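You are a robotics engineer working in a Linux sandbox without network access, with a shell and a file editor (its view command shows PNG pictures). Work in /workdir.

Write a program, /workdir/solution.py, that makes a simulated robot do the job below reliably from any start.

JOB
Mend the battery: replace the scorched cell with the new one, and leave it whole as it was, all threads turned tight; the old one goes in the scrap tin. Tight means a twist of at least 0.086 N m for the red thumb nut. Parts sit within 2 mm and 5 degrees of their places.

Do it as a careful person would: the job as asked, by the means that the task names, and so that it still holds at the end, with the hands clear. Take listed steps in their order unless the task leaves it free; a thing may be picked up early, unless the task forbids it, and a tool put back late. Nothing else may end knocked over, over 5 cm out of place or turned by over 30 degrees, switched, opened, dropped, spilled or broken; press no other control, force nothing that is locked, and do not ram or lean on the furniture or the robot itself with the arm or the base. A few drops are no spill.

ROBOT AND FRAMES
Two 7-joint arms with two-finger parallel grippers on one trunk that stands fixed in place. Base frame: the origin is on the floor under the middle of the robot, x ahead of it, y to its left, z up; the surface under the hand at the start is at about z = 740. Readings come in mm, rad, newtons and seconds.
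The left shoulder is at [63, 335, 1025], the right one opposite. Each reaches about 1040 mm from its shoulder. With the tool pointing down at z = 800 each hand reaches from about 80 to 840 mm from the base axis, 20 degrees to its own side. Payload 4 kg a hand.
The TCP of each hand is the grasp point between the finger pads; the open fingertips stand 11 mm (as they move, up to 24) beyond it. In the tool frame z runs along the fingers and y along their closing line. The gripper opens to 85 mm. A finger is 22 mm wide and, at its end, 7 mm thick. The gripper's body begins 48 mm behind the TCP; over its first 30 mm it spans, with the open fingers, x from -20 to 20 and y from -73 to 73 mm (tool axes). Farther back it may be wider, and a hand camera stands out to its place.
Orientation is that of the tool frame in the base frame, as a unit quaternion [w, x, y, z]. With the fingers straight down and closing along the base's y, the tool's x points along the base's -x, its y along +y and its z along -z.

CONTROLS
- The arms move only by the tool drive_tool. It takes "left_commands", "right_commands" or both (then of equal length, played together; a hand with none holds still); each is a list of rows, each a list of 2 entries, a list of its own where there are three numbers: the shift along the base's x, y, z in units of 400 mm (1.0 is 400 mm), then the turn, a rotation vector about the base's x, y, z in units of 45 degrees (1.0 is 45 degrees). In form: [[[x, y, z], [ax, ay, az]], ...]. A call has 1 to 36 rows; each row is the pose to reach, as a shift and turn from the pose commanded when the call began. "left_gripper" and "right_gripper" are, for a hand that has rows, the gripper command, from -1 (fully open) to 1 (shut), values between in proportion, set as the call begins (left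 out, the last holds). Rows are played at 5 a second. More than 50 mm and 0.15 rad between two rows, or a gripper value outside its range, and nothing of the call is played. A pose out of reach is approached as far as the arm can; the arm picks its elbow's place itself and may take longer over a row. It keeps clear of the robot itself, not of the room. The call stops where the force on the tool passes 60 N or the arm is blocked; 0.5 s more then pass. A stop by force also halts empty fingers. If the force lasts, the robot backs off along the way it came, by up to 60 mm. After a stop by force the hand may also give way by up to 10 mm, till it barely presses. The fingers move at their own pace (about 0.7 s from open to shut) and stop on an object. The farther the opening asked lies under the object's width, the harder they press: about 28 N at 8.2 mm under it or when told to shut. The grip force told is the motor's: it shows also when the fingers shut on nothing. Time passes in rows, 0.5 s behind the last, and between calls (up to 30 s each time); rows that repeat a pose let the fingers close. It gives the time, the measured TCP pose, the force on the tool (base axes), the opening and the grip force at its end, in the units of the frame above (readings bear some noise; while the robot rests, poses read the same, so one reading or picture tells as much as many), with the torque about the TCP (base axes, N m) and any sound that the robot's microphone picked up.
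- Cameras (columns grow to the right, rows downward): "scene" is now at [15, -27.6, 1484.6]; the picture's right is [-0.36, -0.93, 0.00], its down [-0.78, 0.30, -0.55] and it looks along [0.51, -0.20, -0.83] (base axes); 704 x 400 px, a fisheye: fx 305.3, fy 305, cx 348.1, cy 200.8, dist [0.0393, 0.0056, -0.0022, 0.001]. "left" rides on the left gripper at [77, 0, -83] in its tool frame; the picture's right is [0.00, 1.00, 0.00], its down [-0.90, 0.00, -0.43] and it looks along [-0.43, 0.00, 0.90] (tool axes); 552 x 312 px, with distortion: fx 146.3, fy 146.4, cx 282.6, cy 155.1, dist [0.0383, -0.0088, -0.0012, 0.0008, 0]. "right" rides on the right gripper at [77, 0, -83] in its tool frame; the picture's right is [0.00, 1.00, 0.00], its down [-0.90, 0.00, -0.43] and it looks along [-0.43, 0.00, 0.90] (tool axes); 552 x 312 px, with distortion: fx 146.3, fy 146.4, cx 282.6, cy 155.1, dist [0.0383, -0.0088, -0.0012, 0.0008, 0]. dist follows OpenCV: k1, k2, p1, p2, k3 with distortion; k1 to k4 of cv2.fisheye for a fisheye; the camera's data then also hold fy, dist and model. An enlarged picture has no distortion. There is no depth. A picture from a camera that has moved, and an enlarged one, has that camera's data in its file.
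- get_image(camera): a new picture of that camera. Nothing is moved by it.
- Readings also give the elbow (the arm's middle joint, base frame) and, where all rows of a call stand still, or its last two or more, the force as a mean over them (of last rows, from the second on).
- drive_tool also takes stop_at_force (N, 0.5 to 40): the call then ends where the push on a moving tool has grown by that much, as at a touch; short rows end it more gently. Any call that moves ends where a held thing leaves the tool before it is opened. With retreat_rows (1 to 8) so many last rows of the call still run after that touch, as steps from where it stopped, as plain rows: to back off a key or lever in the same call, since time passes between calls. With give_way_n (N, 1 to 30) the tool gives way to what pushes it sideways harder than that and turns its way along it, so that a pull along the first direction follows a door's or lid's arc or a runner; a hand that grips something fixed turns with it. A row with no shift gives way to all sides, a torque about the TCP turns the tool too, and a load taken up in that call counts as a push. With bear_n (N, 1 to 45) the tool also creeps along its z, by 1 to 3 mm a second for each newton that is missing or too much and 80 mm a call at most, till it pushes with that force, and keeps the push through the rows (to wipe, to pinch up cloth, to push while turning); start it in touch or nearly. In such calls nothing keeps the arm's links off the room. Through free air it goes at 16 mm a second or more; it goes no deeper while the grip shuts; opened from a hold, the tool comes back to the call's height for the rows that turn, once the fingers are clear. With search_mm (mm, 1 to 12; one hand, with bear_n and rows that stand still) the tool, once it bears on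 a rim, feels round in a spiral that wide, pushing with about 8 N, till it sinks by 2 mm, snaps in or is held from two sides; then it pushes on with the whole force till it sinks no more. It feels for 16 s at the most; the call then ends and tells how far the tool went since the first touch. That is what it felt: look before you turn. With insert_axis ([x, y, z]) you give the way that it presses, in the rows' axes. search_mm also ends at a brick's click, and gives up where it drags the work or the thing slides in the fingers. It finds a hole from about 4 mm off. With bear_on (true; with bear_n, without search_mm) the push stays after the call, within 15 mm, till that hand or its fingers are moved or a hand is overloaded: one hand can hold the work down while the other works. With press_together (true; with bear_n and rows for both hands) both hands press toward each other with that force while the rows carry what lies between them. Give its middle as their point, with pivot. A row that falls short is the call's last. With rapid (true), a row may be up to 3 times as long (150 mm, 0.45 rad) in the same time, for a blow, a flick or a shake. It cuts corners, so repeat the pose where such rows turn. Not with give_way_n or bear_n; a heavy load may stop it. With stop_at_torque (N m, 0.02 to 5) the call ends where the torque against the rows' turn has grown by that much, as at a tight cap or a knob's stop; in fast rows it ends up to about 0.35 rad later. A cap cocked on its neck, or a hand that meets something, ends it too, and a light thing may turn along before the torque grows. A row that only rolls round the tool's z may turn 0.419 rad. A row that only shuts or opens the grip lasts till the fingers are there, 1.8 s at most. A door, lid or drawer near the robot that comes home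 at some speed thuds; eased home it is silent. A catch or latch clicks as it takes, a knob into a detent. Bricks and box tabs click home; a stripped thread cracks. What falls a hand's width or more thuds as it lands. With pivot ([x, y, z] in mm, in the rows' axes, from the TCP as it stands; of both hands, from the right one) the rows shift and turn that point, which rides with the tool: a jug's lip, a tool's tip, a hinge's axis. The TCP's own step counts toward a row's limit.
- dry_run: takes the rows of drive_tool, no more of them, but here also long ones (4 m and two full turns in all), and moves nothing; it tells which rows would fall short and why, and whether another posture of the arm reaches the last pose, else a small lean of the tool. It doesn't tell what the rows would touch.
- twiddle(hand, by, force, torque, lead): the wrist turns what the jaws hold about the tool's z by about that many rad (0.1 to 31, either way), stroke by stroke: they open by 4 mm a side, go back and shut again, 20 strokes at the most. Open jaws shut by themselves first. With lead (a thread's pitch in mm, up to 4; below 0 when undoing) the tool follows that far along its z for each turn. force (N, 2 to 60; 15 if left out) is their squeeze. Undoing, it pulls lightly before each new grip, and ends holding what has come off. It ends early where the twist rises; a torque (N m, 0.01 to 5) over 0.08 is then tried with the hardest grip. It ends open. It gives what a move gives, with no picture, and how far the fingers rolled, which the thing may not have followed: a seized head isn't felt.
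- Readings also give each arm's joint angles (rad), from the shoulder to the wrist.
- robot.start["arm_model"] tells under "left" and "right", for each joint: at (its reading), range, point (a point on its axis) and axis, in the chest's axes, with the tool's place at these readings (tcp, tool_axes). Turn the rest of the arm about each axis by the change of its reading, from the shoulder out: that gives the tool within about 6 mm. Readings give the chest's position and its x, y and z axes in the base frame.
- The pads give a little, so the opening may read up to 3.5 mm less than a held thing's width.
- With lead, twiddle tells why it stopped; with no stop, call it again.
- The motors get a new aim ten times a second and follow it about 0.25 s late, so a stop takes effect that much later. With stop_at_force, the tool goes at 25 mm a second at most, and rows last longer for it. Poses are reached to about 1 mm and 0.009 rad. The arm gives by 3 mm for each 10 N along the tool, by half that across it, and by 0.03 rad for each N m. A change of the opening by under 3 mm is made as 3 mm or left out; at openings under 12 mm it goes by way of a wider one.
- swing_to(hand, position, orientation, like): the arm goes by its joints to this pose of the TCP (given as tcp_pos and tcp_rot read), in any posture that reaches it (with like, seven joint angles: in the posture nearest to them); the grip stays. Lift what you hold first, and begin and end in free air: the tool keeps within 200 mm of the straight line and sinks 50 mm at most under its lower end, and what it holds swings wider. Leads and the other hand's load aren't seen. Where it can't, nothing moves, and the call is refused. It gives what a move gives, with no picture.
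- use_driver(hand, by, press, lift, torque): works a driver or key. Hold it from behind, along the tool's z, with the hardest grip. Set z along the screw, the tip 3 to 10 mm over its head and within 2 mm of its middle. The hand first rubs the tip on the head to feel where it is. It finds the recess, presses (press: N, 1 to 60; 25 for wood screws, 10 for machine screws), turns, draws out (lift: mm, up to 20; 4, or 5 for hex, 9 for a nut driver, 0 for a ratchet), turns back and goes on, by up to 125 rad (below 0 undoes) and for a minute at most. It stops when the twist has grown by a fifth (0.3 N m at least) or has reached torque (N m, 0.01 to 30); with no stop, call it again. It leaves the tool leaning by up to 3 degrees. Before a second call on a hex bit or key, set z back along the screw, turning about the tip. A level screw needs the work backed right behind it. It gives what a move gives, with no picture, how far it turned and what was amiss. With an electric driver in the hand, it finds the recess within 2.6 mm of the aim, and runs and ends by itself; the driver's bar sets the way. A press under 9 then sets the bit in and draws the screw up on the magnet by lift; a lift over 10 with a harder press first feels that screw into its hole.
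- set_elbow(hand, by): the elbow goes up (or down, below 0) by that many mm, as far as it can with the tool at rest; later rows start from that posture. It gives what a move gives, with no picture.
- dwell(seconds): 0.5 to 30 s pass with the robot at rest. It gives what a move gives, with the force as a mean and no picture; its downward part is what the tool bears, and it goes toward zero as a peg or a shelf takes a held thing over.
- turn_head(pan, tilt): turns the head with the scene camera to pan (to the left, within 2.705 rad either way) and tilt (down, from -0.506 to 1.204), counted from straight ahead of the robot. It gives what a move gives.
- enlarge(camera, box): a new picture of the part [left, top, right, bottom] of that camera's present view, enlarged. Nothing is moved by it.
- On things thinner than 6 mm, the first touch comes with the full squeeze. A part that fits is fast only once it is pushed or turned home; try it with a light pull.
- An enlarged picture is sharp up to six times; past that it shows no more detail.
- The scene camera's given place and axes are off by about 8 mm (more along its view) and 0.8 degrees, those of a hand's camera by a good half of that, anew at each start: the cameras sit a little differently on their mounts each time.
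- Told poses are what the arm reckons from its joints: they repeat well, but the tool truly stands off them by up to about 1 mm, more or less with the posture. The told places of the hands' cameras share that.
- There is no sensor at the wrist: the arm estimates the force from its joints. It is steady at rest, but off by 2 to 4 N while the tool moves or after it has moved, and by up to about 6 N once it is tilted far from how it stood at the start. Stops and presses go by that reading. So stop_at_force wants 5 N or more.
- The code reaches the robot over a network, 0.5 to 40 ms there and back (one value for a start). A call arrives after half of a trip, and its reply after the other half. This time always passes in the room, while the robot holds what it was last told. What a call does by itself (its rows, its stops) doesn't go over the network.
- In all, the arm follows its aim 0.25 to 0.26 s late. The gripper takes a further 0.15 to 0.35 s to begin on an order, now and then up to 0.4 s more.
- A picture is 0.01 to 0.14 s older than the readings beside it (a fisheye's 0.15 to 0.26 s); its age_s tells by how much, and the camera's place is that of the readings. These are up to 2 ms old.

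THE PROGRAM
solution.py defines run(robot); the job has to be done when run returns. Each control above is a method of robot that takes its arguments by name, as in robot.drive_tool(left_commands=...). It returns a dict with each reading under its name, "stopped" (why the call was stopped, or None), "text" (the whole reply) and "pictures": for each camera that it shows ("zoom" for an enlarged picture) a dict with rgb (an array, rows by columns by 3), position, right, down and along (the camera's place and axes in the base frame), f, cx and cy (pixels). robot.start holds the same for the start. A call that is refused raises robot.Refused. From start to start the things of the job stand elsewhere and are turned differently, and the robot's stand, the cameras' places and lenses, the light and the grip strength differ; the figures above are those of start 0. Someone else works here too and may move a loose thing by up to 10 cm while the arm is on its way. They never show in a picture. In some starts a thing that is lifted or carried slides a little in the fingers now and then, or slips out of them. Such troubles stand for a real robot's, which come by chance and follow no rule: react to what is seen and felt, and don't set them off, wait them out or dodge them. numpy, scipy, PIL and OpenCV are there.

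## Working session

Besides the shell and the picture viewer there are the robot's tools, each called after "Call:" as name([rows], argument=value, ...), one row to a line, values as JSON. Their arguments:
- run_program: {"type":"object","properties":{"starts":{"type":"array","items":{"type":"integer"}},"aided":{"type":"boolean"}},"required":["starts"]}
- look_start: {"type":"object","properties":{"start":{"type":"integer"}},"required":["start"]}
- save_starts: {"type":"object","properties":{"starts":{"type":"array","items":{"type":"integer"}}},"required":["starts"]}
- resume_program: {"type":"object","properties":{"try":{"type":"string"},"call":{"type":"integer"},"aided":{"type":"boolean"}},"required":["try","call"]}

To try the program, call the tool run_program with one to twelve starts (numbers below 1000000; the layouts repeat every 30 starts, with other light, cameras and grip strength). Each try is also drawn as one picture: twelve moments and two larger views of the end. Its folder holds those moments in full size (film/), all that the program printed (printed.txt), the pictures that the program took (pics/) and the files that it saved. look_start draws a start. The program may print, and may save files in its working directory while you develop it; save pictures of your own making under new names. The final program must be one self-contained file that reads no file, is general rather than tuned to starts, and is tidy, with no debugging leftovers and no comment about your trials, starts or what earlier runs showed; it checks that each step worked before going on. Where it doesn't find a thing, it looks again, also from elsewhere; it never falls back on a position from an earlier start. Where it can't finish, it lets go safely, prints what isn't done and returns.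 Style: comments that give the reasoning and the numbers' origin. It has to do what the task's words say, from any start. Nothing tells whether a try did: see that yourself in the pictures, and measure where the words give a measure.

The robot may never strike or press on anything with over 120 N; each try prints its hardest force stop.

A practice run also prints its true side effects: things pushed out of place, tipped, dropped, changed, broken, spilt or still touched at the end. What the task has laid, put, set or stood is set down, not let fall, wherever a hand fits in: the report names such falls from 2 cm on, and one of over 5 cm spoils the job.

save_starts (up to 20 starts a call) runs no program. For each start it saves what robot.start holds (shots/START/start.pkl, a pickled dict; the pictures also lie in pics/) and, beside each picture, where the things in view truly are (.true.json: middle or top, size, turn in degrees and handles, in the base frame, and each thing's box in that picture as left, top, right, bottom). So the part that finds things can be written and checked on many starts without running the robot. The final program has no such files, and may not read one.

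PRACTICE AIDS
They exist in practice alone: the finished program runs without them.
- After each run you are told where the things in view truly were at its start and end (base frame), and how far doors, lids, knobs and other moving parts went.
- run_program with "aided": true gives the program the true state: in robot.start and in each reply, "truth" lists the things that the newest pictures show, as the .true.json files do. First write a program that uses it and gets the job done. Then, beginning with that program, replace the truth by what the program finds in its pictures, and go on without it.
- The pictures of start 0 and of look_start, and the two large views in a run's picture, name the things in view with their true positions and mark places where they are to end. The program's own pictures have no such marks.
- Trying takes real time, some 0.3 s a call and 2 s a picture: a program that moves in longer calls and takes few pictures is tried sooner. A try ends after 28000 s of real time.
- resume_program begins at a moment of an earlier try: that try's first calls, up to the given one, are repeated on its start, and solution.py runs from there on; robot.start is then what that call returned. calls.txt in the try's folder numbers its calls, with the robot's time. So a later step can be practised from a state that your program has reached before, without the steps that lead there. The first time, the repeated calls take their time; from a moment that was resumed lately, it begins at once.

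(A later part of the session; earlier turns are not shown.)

View /workdir/v/a.png

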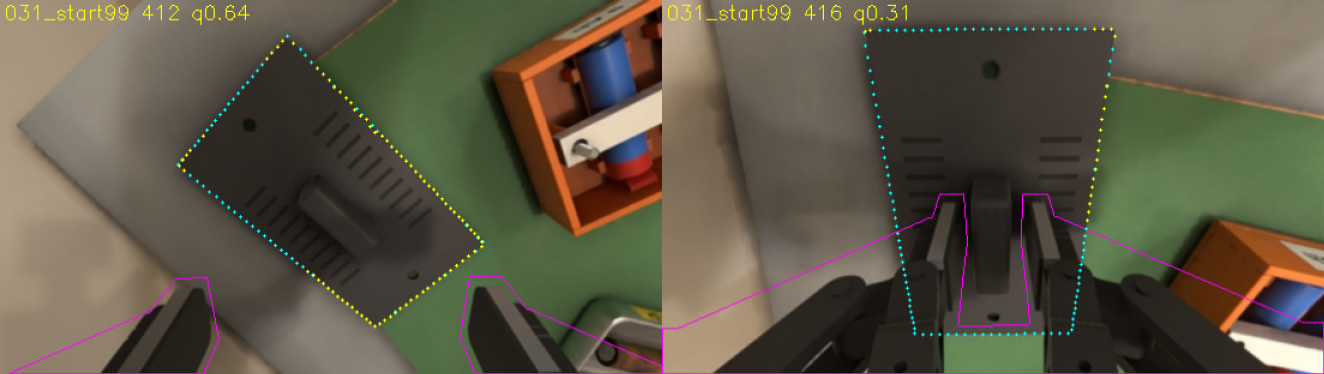

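```bash
cd /workdir && wc -l src/*.py && cat src/a_head.py src/b_see.py
```

```text
  130 src/a_head.py
  251 src/b_see.py
  151 src/c_map.py
  148 src/d_arm.py
  306 src/e_job.py
  432 src/f_steps.py
 1418 total
"""Mend the battery: open the case, swap the scorched cell for the new one, close it tight.

The right hand does the work and its camera does all the seeing; the left hand holds the case
down while the old cell is pulled out. Lengths are in mm, angles in degrees unless said otherwise.
"""
from functools import partial

import cv2
import numpy as np
from scipy.optimize import least_squares
from scipy.spatial.transform import Rotation

# Heights in the base frame, from the bench and the sizes of the parts.
TABLE_Z = 740.0
BOARD_Z = 750.0                 # the green kit board is 10 thick
PEG_Z = BOARD_Z + 6             # the wooden pegs on it
FEEDER_Z = TABLE_Z + 76         # the dark label feeder left of the board
CELL_Z = BOARD_Z + 15           # axis of a cell in its slot
BAR_Z = BOARD_Z + 25            # underside of the clamp bar on its posts
RIM_Z = BOARD_Z + 33            # rim of the case, underside of the lid
LID_TOP_Z = RIM_Z + 4
STUD_Z = BOARD_Z + 44           # tips of the two threaded studs
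SAFE_Z = FEEDER_Z + 40          # TCP height at which fingers and any held part pass over everything

STUDS = (-62.0, 62.0)           # along the case, from its middle
SLOTS = (-36.0, 0.0, 36.0)
CELL_LENGTH = 65.0
PITCH = 0.8                     # M5 thread
THREAD = 2200                   # degrees from a tight nut to a free one: 4.9 of thread
ATTEMPTS = 5                    # at each step
UP = np.array([0.0, 0.0, 1.0])


class Trouble(Exception):
    """A step did not work and could not be put right."""


# ---------------------------------------------------------------- geometry

def turned(vector):
    """Rotation matrix of a rotation vector in rad."""
    return Rotation.from_rotvec(vector).as_matrix()


def about(axis, degrees):
    return turned(np.radians(degrees) * np.asarray(axis, float))


def wrap(degrees, period=360):
    return (degrees + period / 2) % period - period / 2


class Pose:
    """A place and a set of axes (the columns), of a part or of the tool."""

    def __init__(self, at, axes):
        self.at = np.array(at, float)
        self.axes = np.array(axes, float)

    @staticmethod
    def flat(x, y, z, yaw):
        return Pose([x, y, z], about(UP, yaw))

    def __call__(self, points):
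        return np.asarray(points, float) @ self.axes.T + self.at

    def __mul__(self, other):
        return Pose(self(other.at), self.axes @ other.axes)

    def inverse(self):
        return Pose(-self.at @ self.axes, self.axes.T)

    def shifted(self, by):
        return Pose(self.at + by, self.axes)

    def raised(self, by):
        return self.shifted(by * UP)

    @property
    def yaw(self):
        """Heading of the y axis less 90 degrees: the tool and a flat part both read plainly."""
        return np.degrees(np.arctan2(-self.axes[0, 1], self.axes[1, 1]))

    @property
    def tilt(self):
        return np.degrees(np.arccos(min(1.0, abs(self.axes[2, 2]))))


HALF_TURN = Pose.flat(0, 0, 0, 180)


def apart(one, other):
    """Distance between two poses, seen from above."""
    return np.linalg.norm((one.at - other.at)[:2])


def hand_down(x, y, z, yaw):
    """Tool pointing straight down. At yaw 0 the camera is on the robot's side, at 90 on the right."""
    return Pose([x, y, z], about(UP, yaw) @ np.diag([-1.0, 1.0, -1.0]))


def box(xs, ys, zs):
    return np.array([[x, y, z] for x in xs for y in ys for z in zs], float)


def prism(length, width, height, corner=0.0):
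    """Points that span an upright body with rounded corners, its foot's middle at the origin."""
    angle = np.radians(np.arange(7.5, 360, 15))
    round_ = np.stack([np.cos(angle), np.sin(angle)], 1)
    ring = np.unique(np.sign(round_) * [length / 2 - corner, width / 2 - corner] + corner * round_, axis=0)
    return np.array([[x, y, z] for x, y in ring for z in (0.0, height)])


def tip_reach(opening):
    """How far the fingertips stand beyond the TCP: 11 when open, 24 when shut (links 57 long)."""
    return np.sqrt(57.15 ** 2 - (opening / 2 - 5) ** 2) - 32.1


def finger_blocks(opening, margin=0.0):
    """Convex blocks (tool frame) that cover each finger: its pad, then the links up to the body."""
    inner, tip, m = opening / 2, tip_reach(opening), margin
    blocks = []
    for side in (-1, 1):
        pad = box((-11 - m, 11 + m), (inner - m, inner + 7 + m), (tip + m, tip - 38))
        links = np.vstack([box((-11 - m, 11 + m), (inner - m, inner + 8 + m), (tip - 16,)),
                           box((-16 - m, 16 + m), (inner - m, inner + 26 + m), (tip - 46,)),
                           box((-20 - m, 20 + m), (inner - m, 66 + opening / 12 + m), (-52,))])
        blocks += [pad * [1, side, 1], links * [1, side, 1]]
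    return blocks


# ---------------------------------------------------------------- seeing

def colours(rgb):
    """Colour classes of pixels. Differences are taken per unit of brightness, so shade does not
    matter; each bound lies between what the parts and their surroundings give in any light."""
    r, g, b = rgb[..., 0], rgb[..., 1], rgb[..., 2]
    total = r + g + b + 30
    green = g - np.maximum(r, b) > 0.015 * total
    blue = (b - r > 0.05 * total) & (g > r) & ~green
    warm = r - g > 0.14 * total
    red = (r - g > 0.25 * total) & (g - b < 0.22 * (r - b))
    grey = ~(green | blue | warm)
    white = grey & (total > 330)
    return dict(green=green, blue=blue, warm=warm, red=red, grey=grey, white=white,
                cell=blue | red, burnt=warm | (grey & (total < 230)), labelled=warm | white)


class Part:
    """A part: the convex body that the camera sees, its colour class, and whether it is lighter
    (shade 1) or darker (-1) than other things of that class. `grip` is the height of the TCP over
    its origin, `width` its width between the fingers, `room` the rectangles it needs to be parked."""

    def __init__(self, name, points, colour, shade=0, top=0.0, foot=0.0, grip=0.0, width=0.0, room=()):
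        self.name, self.points, self.colour, self.shade = name, points, colour, shade
        self.top, self.foot, self.grip, self.width, self.room = top, foot, grip, width, room
        self.size = np.ptp(points, axis=0)
        self.middle = (points.max(0) + points.min(0)) / 2

    def hand(self, pose):
        """The tool's pose for the usual grip: x along the part's x, fingers closing along its y."""
        return pose * Pose([0, 0, self.grip], np.diag([1.0, -1.0, -1.0]))


# Origins lie in the middle of the underside; a cell's is its centre, with x toward the red + end.
# The grip heights keep the fingertips (24.3 beyond the TCP) 1.5 to 3.7 over what the part rests on.
ROD = prism(18.4, 18.4, 63.5, 9.2)[:, [2, 0, 1]] - [31.75, 0, 0]        # a cell without its 1.5 long + pole
KNURL = prism(21.7, 21.7, 7.8, 10.85) + [0, 0, 4]       # the nut's disc stands on a 4 high collar
SHANK = np.vstack([prism(3.2, 3.2, 0, 1.6),             # what shines of a stud: its flat tip (the origin)
                   prism(5.1, 5.1, 3.8, 2.55) - [0, 0, 7.3]])       # and the thread down to the lid
BOARD = Part("board", prism(300, 360, 0), "green")
CASE = Part("case", prism(150, 84, 33), "labelled", top=44)      # orange, with a white label
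STUD = Part("stud", SHANK, "grey", shade=1)
TIN = Part("scrap tin", prism(100, 60, 22, 8), "grey", top=22)
LID = Part("lid", prism(150, 84, 4), "grey", shade=-1, top=28, grip=32, width=14, room=[(150, 84)])
BAR = Part("clamp bar", prism(138, 14, 8), "white", shade=1, top=8, grip=26, width=14, room=[(138, 14), (24, 42)])
NUTS = [Part(name, KNURL, "warm", top=12, grip=25.8, width=21.5, room=[(30, 48)])
        for name in ("left nut", "right nut")]
NEW_CELL, OLD_CELL = CELLS = [Part(name, ROD, colour, top=9, foot=-9, grip=19, width=18.3, room=[(95, 42)])
                              for name, colour in (("new cell", "cell"), ("scorched cell", "burnt"))]


class View:
    """An undistorted picture of the hand camera, with the tool's pose at the time."""

    def __init__(self, picture, tool, opening, mount):
        self.rgb = cv2.GaussianBlur(picture["rgb"].astype(np.float32), (0, 0), 0.8)
        self.told = Pose(picture["position"], np.array([picture[k] for k in ("right", "down", "along")]).T)
        self.f, self.centre = picture["f"], np.array([picture["cx"], picture["cy"]])
        self.tool, self.opening = tool, opening
        self.hiding = []            # point sets of bodies that stand in front, such as a held part
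        self.remount(mount)

    def remount(self, mount):
        """Correct the camera's told pose by its error on the mount (shift and turn, tool axes)."""
        axes = self.tool.axes
        self.camera = Pose(self.told.at + axes @ mount[:3], turned(axes @ mount[3:]) @ self.told.axes)

    def project(self, points):
        seen = (points - self.camera.at) @ self.camera.axes
        return seen[..., :2] / np.maximum(seen[..., 2:], 1.0) * self.f + self.centre

    def depth(self, points):
        return (points - self.camera.at) @ self.camera.axes[:, 2]

    def open_part(self, margin):
        """Mask of the pixels that neither the gripper nor a held part covers."""
        mask = np.ones(self.rgb.shape[:2], np.float32)
        body = box((-40, 20 + margin), (-75, 75), (-70, -46 + margin))
        for block in [self.tool(b) for b in finger_blocks(self.opening, margin) + [body]] + self.hiding:
            cv2.fillConvexPoly(mask, cv2.convexHull(self.project(block).round().astype(np.int32)), 0)
        return mask

    def sample(self, image, pixels):
        pixels = pixels.astype(np.float32)
        return cv2.remap(image, pixels[..., 0], pixels[..., 1], cv2.INTER_LINEAR, borderValue=0)

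    def along_top(self, cell, start, end):
        """Colours on a strip along the top of a cell, between two places on its axis."""
        strip = box(np.linspace(start, end, 12), (-4, -2, 0, 2, 4), (8,))
        return self.sample(self.rgb, self.project(cell(strip))[None])[0]

    def red_end_first(self, cell):
        """The cell's pose, turned so that x points to its red cap, the last 10 of the + end."""
        back, front = (self.along_top(cell, end - 3, end + 3) for end in (-27.5, 27.5))
        redness = [np.median((rgb[:, 0] - rgb[:, 1]) / (rgb.sum(1) + 30)) for rgb in (back, front)]
        return cell if redness[1] > redness[0] else cell * HALF_TURN


def outline(view, points):
    """Points on the outline of a convex body, about 120 in all, with their outward directions."""
    pixels = view.project(points)
    order = cv2.convexHull(pixels.astype(np.float32), returnPoints=False)[:, 0]
    ahead = np.roll(order, -1)
    sides = pixels[ahead] - pixels[order]
    lengths = np.linalg.norm(sides, axis=1)
    ends = np.cumsum(lengths)
    way = (np.arange(120) + 0.5) / 120 * ends[-1]
    side = np.searchsorted(ends, way)
    back = ((ends[side] - way) / lengths[side])[:, None]
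    on_body = points[ahead[side]] * (1 - back) + points[order[side]] * back
    normals = sides[side][:, ::-1] * [1, -1] / lengths[side][:, None]
    normals *= np.sign(np.sum(normals * (view.project(on_body) - pixels.mean(0)), axis=1))[:, None]
    return on_body, normals


def find_edges(view, part, pose, span, margin):
    """Look across the part's expected outline, `span` to either side, for the steepest step from
    its colour to another. Gives the outline points that have one (part frame), their outward
    directions, the pixels found, and how many outline points were in plain view."""
    points, normals = outline(view, pose(part.points))
    pixels = view.project(points)
    half = int(np.clip(span * view.f / np.median(view.depth(points)), 2, 60)) + 3
    steps = np.arange(-half, half + 1)
    lines = pixels[:, None] + steps[None, :, None] * normals[:, None]
    rgb = view.sample(view.rgb, lines)
    free = view.sample(view.open_part(margin), lines) > 0.99
    inside = colours(rgb)[part.colour]
    light = np.log(rgb.sum(2) + 30)
    leaves = inside[:, :-4] & (~inside[:, 4:] | (part.shade * (light[:, :-4] - light[:, 4:]) > 0.3))
    slope = np.linalg.norm(rgb[:, 2:] - rgb[:, :-2], axis=2)[:, 1:-1]
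    plain = free[:, :-4] & free[:, 4:]
    peak = (slope >= np.roll(slope, 1, 1)) & (slope >= np.roll(slope, -1, 1))
    score = (slope * (peak & plain & leaves))[:, 1:-1]
    best = score.argmax(1) + 1
    row = np.arange(len(points))
    left, top, right = slope[row, best - 1], slope[row, best], slope[row, best + 1]
    offset = steps[best + 2] + (left - right) / np.minimum(2 * (left - 2 * top + right), -1e-6)
    visible = plain[:, half - 2]
    found = visible & (score.max(1) > 6)        # grain alone gives steps of 2 to 4 grey levels
    return (pose.inverse()(points[found]), normals[found],
            (pixels + offset[:, None] * normals)[found], visible.sum())


def misfit(view, pose, edges):
    """Distances in mm between the posed outline and the edges found."""
    local, normals, pixels, _ = edges
    points = pose(local)
    return np.sum((view.project(points) - pixels) * normals, axis=1) * view.depth(points) / view.f


def nudged(pose, step):
    return pose * Pose(step[:3], turned(np.radians(step[3:])))


# How far a pose may stray from its first guess: along and about the part's x, y, z (0: not at all).
FLAT = (30, 30, 0, 0, 0, 30)
LYING = (30, 30, 10, 0, 10, 30)
FALLEN = (30, 30, 10, 10, 10, 30)
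SLID = (0, 1, 10, 0, 0, 0)
GRIPPED = (10, 1, 10, 0, 10, 1)     # flat pads leave it free to slide and swing between them


def matches(part, pose, view, play=0.0):
    """The points of the part's outline (part frame) that lie on an edge, and how many are in view."""
    edges = find_edges(view, part, pose, 1.2 + play, 1.5)
    return edges[0][np.abs(misfit(view, pose, edges)) < 0.4 + play + 0.7 * view.depth(pose.at) / view.f], edges[3]


def agreement(part, pose, views, play=0.0):
    """The share of the part's visible outline that lies on an edge in the views."""
    found = [matches(part, pose, view, play) for view in views]
    return sum(len(hits) for hits, _ in found) / max(sum(count for _, count in found), 30 * len(views))


def end_shows(part, pose, view):
    """Whether an end of the part is where the pose has it: its sides alone agree all along its length."""
    return part in NUTS or np.sum(np.abs(matches(part, pose, view)[0][:, 0]) > part.size[0] / 2 - 2.5) >= 4


def settle(part, guess, views, slack, span):
    """Move a pose until the part's outline lies on the edges in the views, looking for them first
    within `span` and then ever closer. Gives the pose and its agreement."""
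    slack = np.array(slack, float) * [1, 1, 1, 1, 1, part not in (STUD, *NUTS)]     # a round one shows no turn
    free = slack > 0
    step = np.zeros(6)
    for width in [span, span] + [w for w in (5.0, 2.5, 1.2) if w < span] + [1.2]:
        edges = [find_edges(v, part, nudged(guess, step), width, 1.5) for v in views]

        def residuals(values):
            step[free] = values
            pose = nudged(guess, step)
            # The guess weighs as much as one edge point that is good to 0.5 mm.
            return np.concatenate([misfit(v, pose, e) for v, e in zip(views, edges)]
                                  + [0.5 * values / slack[free]])

        step[free] = least_squares(residuals, step[free], loss="cauchy", f_scale=width / 4, max_nfev=12).x
    pose = nudged(guess, step)
    return pose, agreement(part, pose, views)


def best(fits):
    return max(fits, key=lambda found: found[1])


def fit(part, guess, views, slack, span):
    """A part's pose near a guess, and its agreement. A wide look may catch a stronger edge nearby,
    such as the label's, so a poor fit is tried again with a narrower one."""
    found = settle(part, guess, views, slack, span)
    return best([found, fit(part, guess, views, slack, span / 2)]) if found[1] < 0.7 and span > 2.5 else found


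def fit_fallen(part, guess, views):
    """A fallen part may lie on the board, the tin, the case or its studs, and the lid may lean
    on them; the fit is begun at each such height along the first line of sight."""
    sight = guess.at - views[0].camera.at
    starts = [Pose(guess.at + sight / sight[2] * (BOARD_Z + height - part.foot - guess.at[2]),
                   about(UP, guess.yaw) @ about([1, 0, 0], lean))
              for height in (0, 15, 30, 45) for lean in ((0, -25, 25) if part is LID else (0,))]
    return best(settle(part, start, views, LYING if part in CELLS else FALLEN, 14) for start in [guess] + starts)


def fit_mount(views, lid):
    """The camera's error on its mount, from views of the closed case taken with the hand turned,
    shifted and raised: only the true mount lets one lid and its two nuts explain them all."""
    def bodies(values):
        pose = nudged(lid, [values[6], values[7], 0, 0, 0, values[8]])
        return [(LID, pose)] + [(NUTS[i], pose * Pose.flat(*values[9 + 2 * i:11 + 2 * i] + [stud, 0], 4, 0))
                                for i, stud in enumerate(STUDS)]

    def mount(values):
        return np.r_[values[:3], np.radians(values[3:6])]

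    def errors(values):
        for view in views:
            view.remount(mount(values))
        return np.concatenate([misfit(view, pose, e) * (1 if part is LID else 0.5)
                               for view, found in zip(views, edges) for (part, pose), e in zip(bodies(values), found)])

    def residuals(values):
        # Cauchy's loss for the edges alone; the mount is told to be off by some 5 mm and 0.5 degrees.
        error, scale = errors(values), width / 4
        return np.r_[np.sign(error) * scale * np.sqrt(np.log1p((error / scale) ** 2)),
                     values * 0.5 / ([5] * 3 + [0.5] * 3 + [30] * 3 + [1] * 4)]

    values = np.zeros(13)
    for width in (14.0, 9.0, 5.0, 2.5, 1.2):
        edges = [[find_edges(v, part, pose, width, 1 + width / 2) for part, pose in bodies(values)] for v in views]
        values = least_squares(residuals, values, max_nfev=15).x
        error = np.median(np.abs(errors(values)))
    return mount(values), bodies(values)[0][1], error
```

```bash
cd /workdir && cat src/c_map.py src/d_arm.py
```

```text
# ---------------------------------------------------------------- the bench from above

CELL_MM = 2.0       # grid of the maps; it spans all that the right hand reaches on its side
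GRID = np.stack(np.meshgrid(np.arange(160, 820, CELL_MM), np.arange(-820, -140, CELL_MM), indexing="ij"), -1)


def from_above(views, z):
    """Colours on GRID at height z, each from the view that looks down on it most steeply,
    and the mask of what was seen at all."""
    points = np.dstack([GRID, np.full(GRID.shape[:2], z)])
    rgb = np.zeros(points.shape, np.float32)
    nearest = np.full(GRID.shape[:2], np.inf)
    for view in views:
        pixels = view.project(points)
        away = np.linalg.norm(GRID - view.camera.at[:2], axis=2)
        take = (view.sample(view.open_part(5), pixels) > 0.99) & (away < nearest)
        rgb[take], nearest[take] = view.sample(view.rgb, pixels)[take], away[take]
    return rgb, np.isfinite(nearest)


def greenness(rgb):
    return (rgb[..., 1] - np.maximum(rgb[..., 0], rgb[..., 2])) / (rgb.sum(-1) + 30)


def outside_by(points, pose, size):
    """Distance of points (x, y) from a rectangle of that size round the pose; 0 inside."""
    local = (points - pose.at[:2]) @ about(UP, pose.yaw)[:2, :2]
    return np.linalg.norm(np.maximum(np.abs(local) - np.asarray(size[:2]) / 2, 0), axis=-1)


def stamp(size, yaw, reach):
    """The same distance on a small grid, for use as a filter kernel."""
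    steps = CELL_MM * np.arange(-int(reach / CELL_MM), int(reach / CELL_MM) + 1)
    return outside_by(np.stack(np.meshgrid(steps, steps, indexing="ij"), -1), Pose.flat(0, 0, 0, yaw), size)


def hand_points(opening):
    """Points all over the fingers, the gripper's body and what is mounted on it (tool frame)."""
    blocks = finger_blocks(opening) + [box((-45, 45), (-45, 45), (-78, -200)),      # body
                                       box((-75, 104), (-22, 22), (-62, -115)),     # camera and its opposite
                                       box((0, 90), (-47, 47), (-130, -200))]       # wrist housing
    share = np.linspace(0, 1, 9)[:, None, None, None]
    return np.vstack([(b[:, None] * share + b[None] * (1 - share)).reshape(-1, 3) for b in blocks])


def headroom(heights, tool, opening):
    """How far the hand's lowest point stands over the height map; below 0 it would hit."""
    points = tool(hand_points(opening))
    index = np.round((points[:, :2] - GRID[0, 0]) / CELL_MM).astype(int)
    index = np.clip(index, 0, np.array(heights.shape) - 1)
    return np.min(points[:, 2] - heights[index[:, 0], index[:, 1]])


class Bench:
    """What a survey shows: the green board, its bare patches, and where a part may be."""

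    def __init__(self, views):
        self.views = views
        rgb, seen = from_above(views, BOARD_Z)
        green = colours(rgb)["green"] & seen
        _, labels, stats, _ = cv2.connectedComponentsWithStats(green.astype(np.uint8))
        green = np.isin(labels, 1 + np.flatnonzero(stats[1:, cv2.CC_STAT_AREA] > 600))
        if green.sum() * CELL_MM ** 2 < 0.3 * np.prod(BOARD.size[:2]):
            raise Trouble("the green board is not in view")
        (x, y), _, yaw = cv2.minAreaRect(GRID[green].astype(np.float32))
        self.board, _ = fit(BOARD, Pose.flat(x, y, BOARD_Z, wrap(yaw, 90)), views, FLAT, 12)
        self.beyond = outside_by(GRID, self.board, BOARD.size)
        # A peg is only three pixels wide and leaves them greenish, so bare means plainly green.
        self.bare = np.zeros_like(green)
        for view in views:
            hue = greenness(from_above([view], BOARD_Z)[0])
            self.bare |= hue > 0.45 * np.median(greenness(rgb)[green])
        # Round the board, light grey is bare table. The feeder begins at the dark face on the left.
        rgb, seen = from_above(views, TABLE_Z)
        light = rgb.sum(2)
        self.table = np.median(light[seen & (self.beyond > 4) & (self.beyond < 30)])
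        self.bare |= seen & (self.beyond > 0) & colours(rgb)["grey"] & (light > 0.6 * self.table)
        dark = seen & (self.past(GRID, 1, 1) > 6) & (light < 0.42 * self.table) & (GRID[..., 0] > x - 20)
        dark = cv2.morphologyEx(dark.astype(np.uint8), cv2.MORPH_OPEN, np.ones((9, 9)))
        self.feeder = np.maximum.accumulate(cv2.dilate(dark, np.ones((9, 3))), axis=1) > 0

    def past(self, points, axis, side):
        """How far points lie past one edge of the board: (0, 1) is the far one, (1, 1) the left."""
        return side * (points[..., :2] - self.board.at[:2]) @ self.board.axes[:2, axis] - BOARD.size[axis] / 2

    def on_board(self, pose):
        return outside_by(pose.at[:2], self.board, BOARD.size) == 0

    def heights(self, things, lying=None):
        """Height map with the known things on it. The wall is at least 40 right of the board. The
        leaflet leans back by 36 degrees from a foot at least 40 behind the board, and behind any
        part that is there (`lying`: its points)."""
        foot = 40 if lying is None else max(40, self.past(lying, 0, 1).max() + 4)
        heights = TABLE_Z + np.maximum(self.past(GRID, 0, 1) - foot, 0) / np.tan(np.radians(36))
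        heights[self.beyond < 1] = BOARD_Z
        heights[self.feeder] = np.maximum(heights[self.feeder], FEEDER_Z)
        heights[GRID[..., 1] < self.board(BOARD.points)[:, 1].min() - 40] = 2000
        for part, pose in things.items():
            under = outside_by(GRID, pose, part.size) < 2
            heights[under] = np.maximum(heights[under], pose.at[2] + part.top)
        return heights

    def search(self, part, z, taken):
        """Likely poses of a part whose origin is at height z, best first: its outline is to be
        filled with its colour and a band round it free of it."""
        rgb, seen = from_above(self.views, z + part.middle[2])
        classes = colours(rgb)
        match = classes["red" if part in NUTS else part.colour].astype(float)
        if part in (LID, TIN, BAR):     # all grey like the table; there the lid is darker, the others do not show
            on_table = 0.2 + 0.7 * (rgb.sum(2) < 0.6 * self.table) if part is LID else 0.5
            match = np.where(self.beyond > 0, on_table, 1.0 if part is TIN else match) * ~classes["green"]
        match = np.where(seen, match, 0.3).astype(np.float32)
        yaws = [0] if part in NUTS else np.arange(-180, 0, 5)
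        scores = []
        for yaw in yaws:
            away = stamp(part.size - 4, yaw, np.hypot(*part.size[:2]) / 2 + 14)
            body, band = away == 0, (away > 4) & (away < 12)
            scores.append(cv2.filter2D(match, -1, body / body.sum() - band / band.sum()))
        score, which = np.max(scores, 0), np.argmax(scores, 0)
        score[(score < 0.25) | (self.beyond > 110)] = 0
        score[self.past(GRID, 0, 1) > 30] *= 0.6        # the leaflet there has drawings of all the parts
        for other, pose in taken.items():
            score[outside_by(GRID, pose, other.size) < 4] = 0
        poses = []
        while score.max() > 0 and len(poses) < 4:
            spot = np.unravel_index(score.argmax(), score.shape)
            poses.append(Pose.flat(*GRID[spot], z, yaws[which[spot]]))
            score[outside_by(GRID, poses[-1], part.size) < 8] = 0
        return poses

    def free_spots(self, part, things, near):
        """For each way round, the best bare place on the board for a part, with its score: how
        clear it is of the rest (up to 12), less a little for the way from `near`."""
        edge = (outside_by(GRID, self.board, BOARD.size - 12) > 0) & (self.beyond < 10)     # is no obstacle
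        room = CELL_MM * cv2.distanceTransform((self.bare | edge).astype(np.uint8), cv2.DIST_L2, 5)
        inside = -np.max([self.past(GRID, axis, side) for axis in (0, 1) for side in (-1, 1)], 0)
        # The lid may overhang, with its middle 15 inside the edge at least.
        room = np.minimum(room, np.minimum(inside + 27, 9 + inside / 6) if part is LID else inside)
        for other, pose in things.items():
            # The case creeps while its nuts are turned, and the fingers need room beside a cell.
            # To come near these counts three times as much as to lie on pegs.
            room = np.minimum(room, 3 * (outside_by(GRID, pose, other.size) - {CASE: 12, NEW_CELL: 16}.get(other, 5)))
        room = np.minimum(room, 12).astype(np.float32)
        spots = []
        for yaw in near.yaw + np.arange(-90, 90, 15):
            body = np.any([stamp(size, yaw, 88) == 0 for size in part.room], 0)
            score = cv2.erode(room, body.astype(np.uint8)) - 0.02 * np.linalg.norm(GRID - near.at[:2], axis=2)
            spot = np.unravel_index(score.argmax(), score.shape)
            spots += [(score[spot], Pose.flat(*GRID[spot], BOARD_Z - part.foot, yaw + flip)) for flip in (0, 180)]
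        return spots

# ---------------------------------------------------------------- moving and looking

SHOULDERS = dict(left=np.array([63, 335, 1025]), right=np.array([63, -335, 1025]))


def bearing(pose):
    """Heading of a place from the right shoulder."""
    x, y, _ = pose.at - SHOULDERS["right"]
    return np.degrees(np.arctan2(y, x))


def spare_reach(side, tool):
    """The wrist is 310 behind the TCP, and gets no farther than 730 from the shoulder."""
    return 730 - np.linalg.norm(tool([0, 0, -310]) - SHOULDERS[side])


def wind(tool):
    """How far the right wrist is wound from the middle of its range (about 175 either way)."""
    return wrap(tool.yaw - bearing(tool) - 154)


def wound(pose, z, degrees):
    """The tool straight down over a place, with the wrist wound that far."""
    return hand_down(*pose.at[:2], z, bearing(pose) + 154 + degrees)


class Arm:
    """One arm: its latest readings, and moves to poses in the base frame."""

    def __init__(self, robot, side):
        self.robot, self.side = robot, side
        self.holds = None           # width of what is carried
        self.note(robot.start)

    def note(self, reply):
        def reading(name):
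            return reply[self.side + "_" + name]

        self.pose = Pose(reading("tcp_pos"), Rotation.from_quat(np.roll(reading("tcp_rot"), -1)).as_matrix())
        self.opening, self.joints, self.elbow = reading("grip_width"), reading("joint angles"), reading("elbow")
        self.force, self.stopped = np.linalg.norm(reading("wrist_force")), reply.get("stopped") or ""
        if self.holds and self.opening < self.holds - 5:
            self.holds = None
            raise Trouble("it slipped out of the fingers")

    def call(self, control, **arguments):
        self.note(getattr(self.robot, control)(hand=self.side, **arguments))

    def play(self, rows, opening=None, **options):
        """Rows of (shift, rotation vector in rad). The last is repeated, for the arm to settle."""
        options[self.side + "_commands"] = [[(shift / 400).tolist(), (turn / (np.pi / 4)).tolist()]
                                            for shift, turn in rows + rows[-1:]]
        if opening is not None:
            options[self.side + "_gripper"] = float(np.clip(1 - 2 * opening / 85, -1, 1))
        self.note(self.robot.drive_tool(**options))

    def fingers(self, opening):
        self.holds = None
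        self.play([(np.zeros(3), np.zeros(3))], opening)

    def roll(self, degrees, rise=0.0):
        """Turn about the vertical. Faster than 0.2 rad a row, the arm would swing its elbow."""
        shares = np.linspace(0, 1, int(abs(np.radians(degrees)) / 0.2) + 2)[1:]
        self.play([(share * rise * UP, share * np.radians(degrees) * UP) for share in shares])

    def turn_to(self, goal):
        """The turn about the vertical that leads to a pose; the right wrist goes the way it can."""
        if self.side == "left":
            return wrap(goal.yaw - self.pose.yaw)
        joint = np.degrees(self.joints[6])
        now = joint + wrap(wind(self.pose) - joint)
        return wind(goal) - now + bearing(goal) - bearing(self.pose)

    def way(self, goal, stride=35.0):
        """Poses on the straight way to a goal, at most `stride` and 0.14 rad apart."""
        shift, turn = goal.at - self.pose.at, self.turn_to(goal)
        lean = Rotation.from_matrix(about(UP, -turn) @ goal.axes @ self.pose.axes.T).as_rotvec()
        count = int(max(np.linalg.norm(shift) / stride, (abs(np.radians(turn)) + np.linalg.norm(lean)) / 0.14)) + 1
        return [Pose(self.pose.at + share * shift, about(UP, share * turn) @ turned(share * lean) @ self.pose.axes)
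                for share in np.linspace(0, 1, count + 1)[1:]]

    def move(self, goal, opening=None, stride=35.0, **options):
        """Go straight to a pose, in calls of 21 rows, which keeps each call's turn under a half."""
        start, poses = self.pose, self.way(goal, stride)
        while poses:
            batch, poses = poses[:21], poses[21:]
            self.play([(pose.at - start.at, Rotation.from_matrix(pose.axes @ start.axes.T).as_rotvec())
                       for pose in batch], opening, **options)
            start = batch[-1]
            if self.stopped:
                return

    def swing(self, goal, like):
        """Go by the joints, which may change the arm's posture."""
        self.call("swing_to", position=goal.at.tolist(), like=list(like),
                  orientation=np.roll(Rotation.from_matrix(goal.axes).as_quat(), 1).tolist())

    def go(self, goal, opening=None):
        """A move through free air, which has to arrive. If it is held up, the hand goes back."""
        start = self.pose
        for _ in range(2):
            self.move(goal, opening)
            if np.linalg.norm(goal.at - self.pose.at) < 5 and abs(wrap(goal.yaw - self.pose.yaw)) < 5:
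                return
            if self.stopped or self.force > 12:     # twice what the estimate may be off
                break
        reason = self.stopped or "it is held up or out of reach"
        self.move(start)
        raise Trouble(f"the {self.side} hand did not arrive: {reason}")

    def feel(self, goal, stride=2.0, guard=9.0, way=-UP):
        """A slow move that ends at a touch; True if nothing was in the way. The force is only
        estimated, so a stop counts when the next try gets no farther."""
        for _ in range(6):
            before = self.pose.at
            self.move(goal, stride=stride, stop_at_force=guard)
            short = (goal.at - self.pose.at) @ way
            if not self.stopped:
                if short > 2:       # the arm is soft and gave before the force was reached: unload it
                    self.move(self.pose.shifted(-short * way))
                return short <= 2
            if np.linalg.norm(self.pose.at - before) < 1:
                break
        return False


class Eye:
    """The right hand's camera."""

    def __init__(self, robot, arm):
        self.robot, self.arm = robot, arm
        self.mount = np.zeros(6)
        self.lens = View(robot.get_image(camera="right")["pictures"]["right"], arm.pose, arm.opening, self.mount)
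        self.in_tool = arm.pose.inverse() * self.lens.told

    def look(self, points=None, margin=0.0):
        """An enlarged picture of some points and a margin round them, or of all there is to see."""
        size = np.array(self.lens.rgb.shape[1::-1])
        low, high = np.zeros(2), size
        if points is not None:
            self.lens.camera = self.arm.pose * self.in_tool
            pixels = self.lens.project(points)
            pad = 6 + margin * self.lens.f / np.median(self.lens.depth(points))
            low = np.clip(pixels.min(0) - pad, 0, size - 52)        # 52 rows are enlarged six times
            high = np.clip(pixels.max(0) + pad, low + 52, size)
        picture = self.robot.enlarge(camera="right", box=[int(edge) for edge in (*low, *high)])["pictures"]["zoom"]
        return View(picture, self.arm.pose, self.arm.opening, self.mount)
```

```bash
cd /workdir && cat src/e_job.py
```

```text
# ---------------------------------------------------------------- handling parts

LEFT_REST = hand_down(375, 100, 1060, 0)        # clear of the right hand's camera and elbow


class Hands:
    """Finding, picking up and putting down the parts, and what is known of where they are."""

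    def __init__(self, robot):
        self.right, self.left = Arm(robot, "right"), Arm(robot, "left")
        self.eye = Eye(robot, self.right)
        self.bench = None
        self.things = {}                    # poses of the case and of all that lies about
        self.fitted = {LID, BAR, OLD_CELL, *NUTS}       # what is in its place in the battery
        self.astray = set()                 # parts that have slipped out and fallen somewhere
        self.slot = None                    # pose of the scorched cell in the case
        self.undone = dict.fromkeys(NUTS, 0)            # how far each nut is turned from tight
        self.held = self.grasp = None       # the part in the right hand, and its pose in the tool frame
        self.close_views = []               # the pictures of the latest close look
        self.surveys = 0
        self.attempt = 0                    # at the present step; later attempts try other ways

    def seat(self, part):
        """Where a part belongs in the battery."""
        case = self.things[CASE]
        if part in CELLS:
            return case * self.slot
        if part in NUTS:
            height = LID_TOP_Z - BOARD_Z + PITCH * np.clip(self.undone[part], 0, THREAD) / 360
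            return case * Pose.flat(STUDS[NUTS.index(part)], 0, height, 0)
        return case.raised((RIM_Z if part is LID else BAR_Z) - BOARD_Z)

    def over_case(self, pose):
        return outside_by(pose.at[:2], self.things[CASE], CASE.size) == 0

    def forget(self, part):
        """A part is no longer where it was."""
        self.things.pop(part, None)
        self.fitted.discard(part)
        self.astray.discard(part)

    def lose(self, part):
        self.forget(part)
        self.astray.add(part)

    def others(self, *parts):
        return {part: pose for part, pose in self.things.items() if part not in parts}

    # ------------------------------------------------ getting about

    def rise(self):
        if self.right.pose.at[2] < SAFE_Z - 3:
            self.right.go(self.right.pose.raised(SAFE_Z - self.right.pose.at[2]))

    def travel(self, goal, opening=None):
        """To a pose at the safe height or above; by the board's middle if the wall is in the way.
        The map has wall and leaflet as near as they can be, so past that the hand feels its way."""
        arm = self.right
        goal = goal.raised(max(SAFE_Z - goal.at[2], 0))
        self.rise()
        if self.bench:
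            heights, width = self.bench.heights({}), opening or arm.opening
            if min(headroom(heights, pose, width) for pose in arm.way(goal)) < 0:
                middle = Pose([*self.bench.board.at[:2], goal.at[2]], goal.axes)
                arm.go(Pose(middle.at, arm.pose.axes), opening)
                arm.go(middle)
                way = (goal.at - middle.at) / max(apart(goal, middle), 1)
                if headroom(heights, goal, width) < 0 and not arm.feel(goal, stride=12, way=way):
                    arm.go(middle)
                    raise Trouble("there is no room for the hand")
        arm.go(goal, opening)
        self.mind_elbow()

    def mind_elbow(self):
        """Rolling the wrist tips the elbow sideways, where the wall is; at its highest it is over the arm."""
        across = about(UP, -bearing(self.right.pose)) @ (self.right.elbow - SHOULDERS["right"])
        if abs(across[1]) > 130:
            self.right.call("set_elbow", by=200)

    def clear_hand(self, tool, opening, things):
        """A pose of the tool turned about the vertical by as little as keeps the hand off everything."""
        heights = self.bench.heights(things)
        poses = [Pose(tool.at, about(UP, turn) @ tool.axes) for turn in sorted(range(-180, 180, 15), key=abs)]
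        poses = [pose for pose in poses if abs(wind(pose)) < 150]
        return max(poses, key=lambda pose: min(headroom(heights, pose, opening), 0))

    # ------------------------------------------------ finding things

    def look(self, points=None, margin=0.0):
        view = self.eye.look(points, margin)
        if self.held:
            grown = (self.held.points - self.held.middle) * (1 + 6 / self.held.size) + self.held.middle
            view.hiding = [(self.right.pose * self.grasp)(grown)]
        return view

    def survey(self):
        """Two pictures of the whole bench, each time from slightly other places. With a part in the
        hand they are taken low, and from the sides, since the part hides what is under it."""
        x, y = self.bench.board.at[:2] if self.bench else (470, -450)
        x += (0, -40, 40)[self.surveys % 3]
        self.surveys += 1
        views = []
        for shift in (150, 60, -40) if self.held else (100, -40):
            self.travel(hand_down(x, y + shift, 900 if self.held else 1020, 90), None if self.held else 85)
            views.append(self.look())
        self.bench = Bench(views)

    def viewpoint(self, part, pose, opening):
        """From where a part is looked at: from over it, but from beside it when the lid is carried,
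        and from nearer the board's middle where the hand has no room or does not reach."""
        wish = part.hand(pose) if not self.held else Pose(pose.at, self.right.pose.axes)
        if self.held is LID:
            wish = LID.hand(pose).shifted(-110 * pose.axes[:, 1])
        heights = self.bench.heights({})
        for place in np.linspace(wish.at[:2], self.bench.board.at[:2], 9):
            tool = self.clear_hand(hand_down(*place, SAFE_Z, wish.yaw), opening, {})
            if headroom(heights, tool, opening) >= 0 and spare_reach("right", tool) > 10:
                break
        return tool

    def inspect(self, part, guess):
        """A part's pose from close by, or None if it is not near the guess."""
        opening = self.right.opening if self.held else 85 if part in (LID, CASE) else 40
        fallen = part in self.astray
        # The tin is as grey as the table, so where it nears the board's edge its outline is lost.
        # A leaning lid fits wrong tilts half well.
        enough = 0.28 if part is TIN else 0.6 if fallen and part is LID else 0.4
        for _ in range(3):
            tool = self.viewpoint(part, guess, opening)
            self.travel(tool, None if self.held else opening)
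            views = [self.look(guess(part.points), 35 if fallen else 15)]
            pose, quality = fit(part, guess, views, FLAT, 12)
            if fallen or quality > 0.15 and (part in CELLS or not self.bench.on_board(pose)):
                # A cell may lie on pegs, and what shows off the board may be on the table or be
                # a drawing on the leaflet: a second picture gives the height.
                inward = np.copysign(70, (self.bench.board.at - pose.at)[:2] @ pose.axes[:2, 1]) * pose.axes[:, 1]
                self.travel(tool.shifted(inward * [1, 1, 0]))
                views.append(self.look(pose(part.points), 35 if fallen else 20))
                pose, quality = fit_fallen(part, pose, views) if fallen else fit(part, pose, views, LYING, 8)
            if quality < 0.25 or not self.bench.on_board(pose) and pose.at[2] + part.foot > BOARD_Z + 8:
                return None
            if part in CELLS:
                pose = views[0].red_end_first(pose) * Pose.flat(0.75, 0, 0, 0)      # half its pole
            if quality > enough and end_shows(part, pose, views[0]) and apart(pose, guess) < 12:
                self.close_views = views
                return pose
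            guess = pose
        return None

    def built_in(self, part, pose):
        """Whether what was taken for a loose part is its like in the battery: a nut or a good cell."""
        likes = [self.seat(nut) for nut in self.fitted & set(NUTS)] if part in NUTS else []
        if part in CELLS and self.slot:
            likes = [self.things[CASE] * Pose.flat(along, 0, CELL_Z - BOARD_Z, 0)
                     for along in SLOTS if abs(along - self.slot.at[0]) > 1]
        return any(np.linalg.norm(pose.at - like.at) < 10 for like in likes)

    def find(self, part):
        """Look at a part where it was; if it is not there, search the bench, and for a fallen part
        the top of the case too. The closed case is found by its lid."""
        seen, lift = (LID, RIM_Z - BOARD_Z) if part is CASE and LID in self.fitted else (part, 0)
        before, level = self.things.get(part), BOARD_Z - part.foot + lift
        guesses = [before.raised(lift)] if before else self.bench.search(seen, level, self.things)
        for attempt in range(4):
            for guess in guesses:
                if before and part not in CELLS and abs(wrap(guess.yaw - before.yaw)) > 90:
                    guess = guess * HALF_TURN           # keep it the same way round
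                pose = self.inspect(seen, guess)
                if pose and not self.built_in(part, pose):
                    self.things[part] = pose.raised(-lift)
                    return self.things[part]
            if attempt < 3:
                self.survey()
                guesses = self.bench.search(seen, level, {} if attempt else self.others(part))
                if part in self.astray:
                    guesses += filter(self.over_case, self.bench.search(part, RIM_Z + 4 - part.foot, {}))
        raise Trouble(f"the {part.name} was not found")

    def check_grasp(self):
        """See whether a held nut or the lid has slid down the fingers, or the lid has swung. The
        bar and the cells show too little of their depth, and have no more than 6 to slide."""
        part, guess = self.held, self.right.pose * self.grasp
        if part in (LID, *NUTS):
            view = self.eye.look(guess(part.points), 14)
            for slack in (SLID, GRIPPED)[:1 + (part is LID)]:
                pose, quality = fit(part, guess, [view], slack, 8)
                if quality > 0.55:
                    self.grasp = self.right.pose.inverse() * pose
                    return

    # ------------------------------------------------ picking up and putting down

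    def grip(self, part, pose, width):
        self.right.fingers(0)
        if abs(self.right.opening - width) > 3:
            self.right.fingers(width + 8)
            raise Trouble(f"the fingers did not close on the {part.name}")
        self.right.holds = width
        self.held, self.grasp = part, self.right.pose.inverse() * pose
        self.grasp.at[1] = 0.0          # the fingers centre it

    def reach_down(self, tool, opening):
        """Come to a pose along the tool's axis, which for a leaning part is not straight down."""
        back = tool.axes[:, 2] / tool.axes[2, 2]
        self.travel(tool.shifted((SAFE_Z - tool.at[2]) * back), opening)
        if not (self.right.feel(tool.shifted(10 * back), stride=10) and self.right.feel(tool)):
            if self.right.pose.at[2] > tool.at[2] + 3:
                raise Trouble("something is in the fingers' way")

    def pick(self, part, pose, tool=None, width=None):
        tool, width = tool or part.hand(pose), width or part.width
        self.reach_down(tool, width + (8.5 if part in CELLS else 13))
        if part in self.things:             # a loose part may have been moved since it was found
            view = self.look(pose(part.points), 10)
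            seen, quality = fit(part, pose, [view], FLAT, 4)
            self.probe = (part.name, round(quality, 2), bool(end_shows(part, seen, view)), (pose.inverse() * seen).at)
            if quality < 0.35 or apart(seen, pose) > 5 or (width == part.width and not end_shows(part, seen, view)):
                raise Trouble(f"the {part.name} is no longer where it was seen")
        self.grip(part, pose, width)
        self.forget(part)
        self.right.move(self.right.pose.raised(24), stride=2.5)     # slowly off studs and out of clips
        self.rise()

    def lower(self, goal, approach, guard=9.0):
        """Bring the held part down on a pose, till it bears; gives how much too high it then is.
        The last steps above `approach` are each aimed anew, which takes up the joints' play."""
        tool = goal * self.grasp.inverse()
        self.travel(tool)
        for height, stride in ((approach + 6, 10), (approach + 3, 2), (approach, 2)):
            if not self.right.feel(tool.raised(height), stride):
                break
        else:
            self.right.feel(tool.raised(-3 - 0.7 * guard), guard=guard)     # the arm gives 0.5 per N
        if self.right.pose.at[2] > tool.at[2] + 2.5:
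            self.check_grasp()
        return (self.right.pose * self.grasp).at[2] - goal.at[2]

    def let_go(self):
        self.right.fingers(self.right.opening + 8.5)
        self.held = self.grasp = None

    def parking(self, part, grasp=None):
        """A free place for a part, where the hand can put it down and take it again. Room is kept
        for the lid and the bar while the nuts come off."""
        things, case = self.others(part), self.things[CASE]
        for other in (LID, BAR, part) if part in NUTS and LID in self.fitted else (part,):
            heights = self.bench.heights(things)

            def worth(spot):
                score, pose = spot
                tools = [other.hand(pose)] + ([pose * grasp.inverse()] if grasp and other is part else [])
                return (score - sum(0.01 * abs(wind(tool) + 50) + 50 * (abs(wind(tool)) > 140)
                                    - 5 * min(headroom(heights, tool, other.width + 13), 0) for tool in tools))

            things[other] = max(self.bench.free_spots(other, things, case), key=worth)[1]
        return things[part]

    def put_down(self, place):
        """Set the held part down. A slide in the fingers or a peg makes it touch up to 7 early; if it
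        is more, something has come to lie there, and another place is taken."""
        part = self.held
        for _ in range(3):
            if self.lower(place, approach=6) < 7:
                break
            self.survey()
            for other in (TIN, NEW_CELL):
                if other in self.others(part):
                    self.find(other)
            place = self.parking(part, self.grasp)
        else:
            self.lower(place, approach=6)
        pose = self.right.pose * self.grasp
        self.things[part] = Pose.flat(*pose.at[:2], place.at[2], pose.yaw)
        self.let_go()
        self.rise()

    def pick_cell(self, part, skip):
        """Pick up a loose cell by the grip that has most room: from the sides, at its middle if
        possible, or else by its ends. `skip` passes over grips that have failed."""
        pose = self.find(part)
        heights = self.bench.heights(self.others(part), pose(part.points))
        rgb, seen = from_above(self.close_views[:1], PEG_Z)
        pegs = seen & colours(rgb)["grey"] & (outside_by(GRID, self.bench.board, BOARD.size - 8) == 0)
        pegs &= outside_by(GRID, pose, part.size) > 0
        heights[pegs] = np.maximum(heights[pegs], PEG_Z)
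        grips = []
        for turn, shift in [(turn, shift) for turn in (0, 180) for shift in (0, -6, 6, -14, 14, -22, 22)] + [(90, 0), (-90, 0)]:
            width = CELL_LENGTH if abs(turn) == 90 else part.width
            tool = part.hand(pose * Pose.flat(shift, 0, tip_reach(width) - tip_reach(part.width), turn))
            # Up to 3 higher, the fingertips still reach 2 below the cell's axis.
            lack = max(0.5 - min(headroom(heights, tool, opening) for opening in (width, width + 10)), 0)
            cost = min(lack, 3) + 10 * np.log1p(max(lack - 3, 0)) + 2 * (turn != 0) + 2 * (abs(shift) > 6)
            cost += 0.02 * abs(shift) + 20 * (abs(wind(tool)) > 160)
            grips.append((cost, len(grips), tool.raised(min(lack, 3)), width))
        self.pick(part, pose, *sorted(grips)[skip % 5][2:])

    def pick_up(self, part, skip=0):
        """Take a part from wherever it lies."""
        if part in CELLS:
            return self.pick_cell(part, skip)
        pose = self.find(part)
        if part in NUTS:
            tool = part.hand(Pose.flat(*pose.at, pose.yaw + 60 * skip))
            pose = Pose.flat(*pose.at, self.clear_hand(tool, part.width + 13, self.others(part)).yaw - 180)
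        self.pick(part, pose)
```

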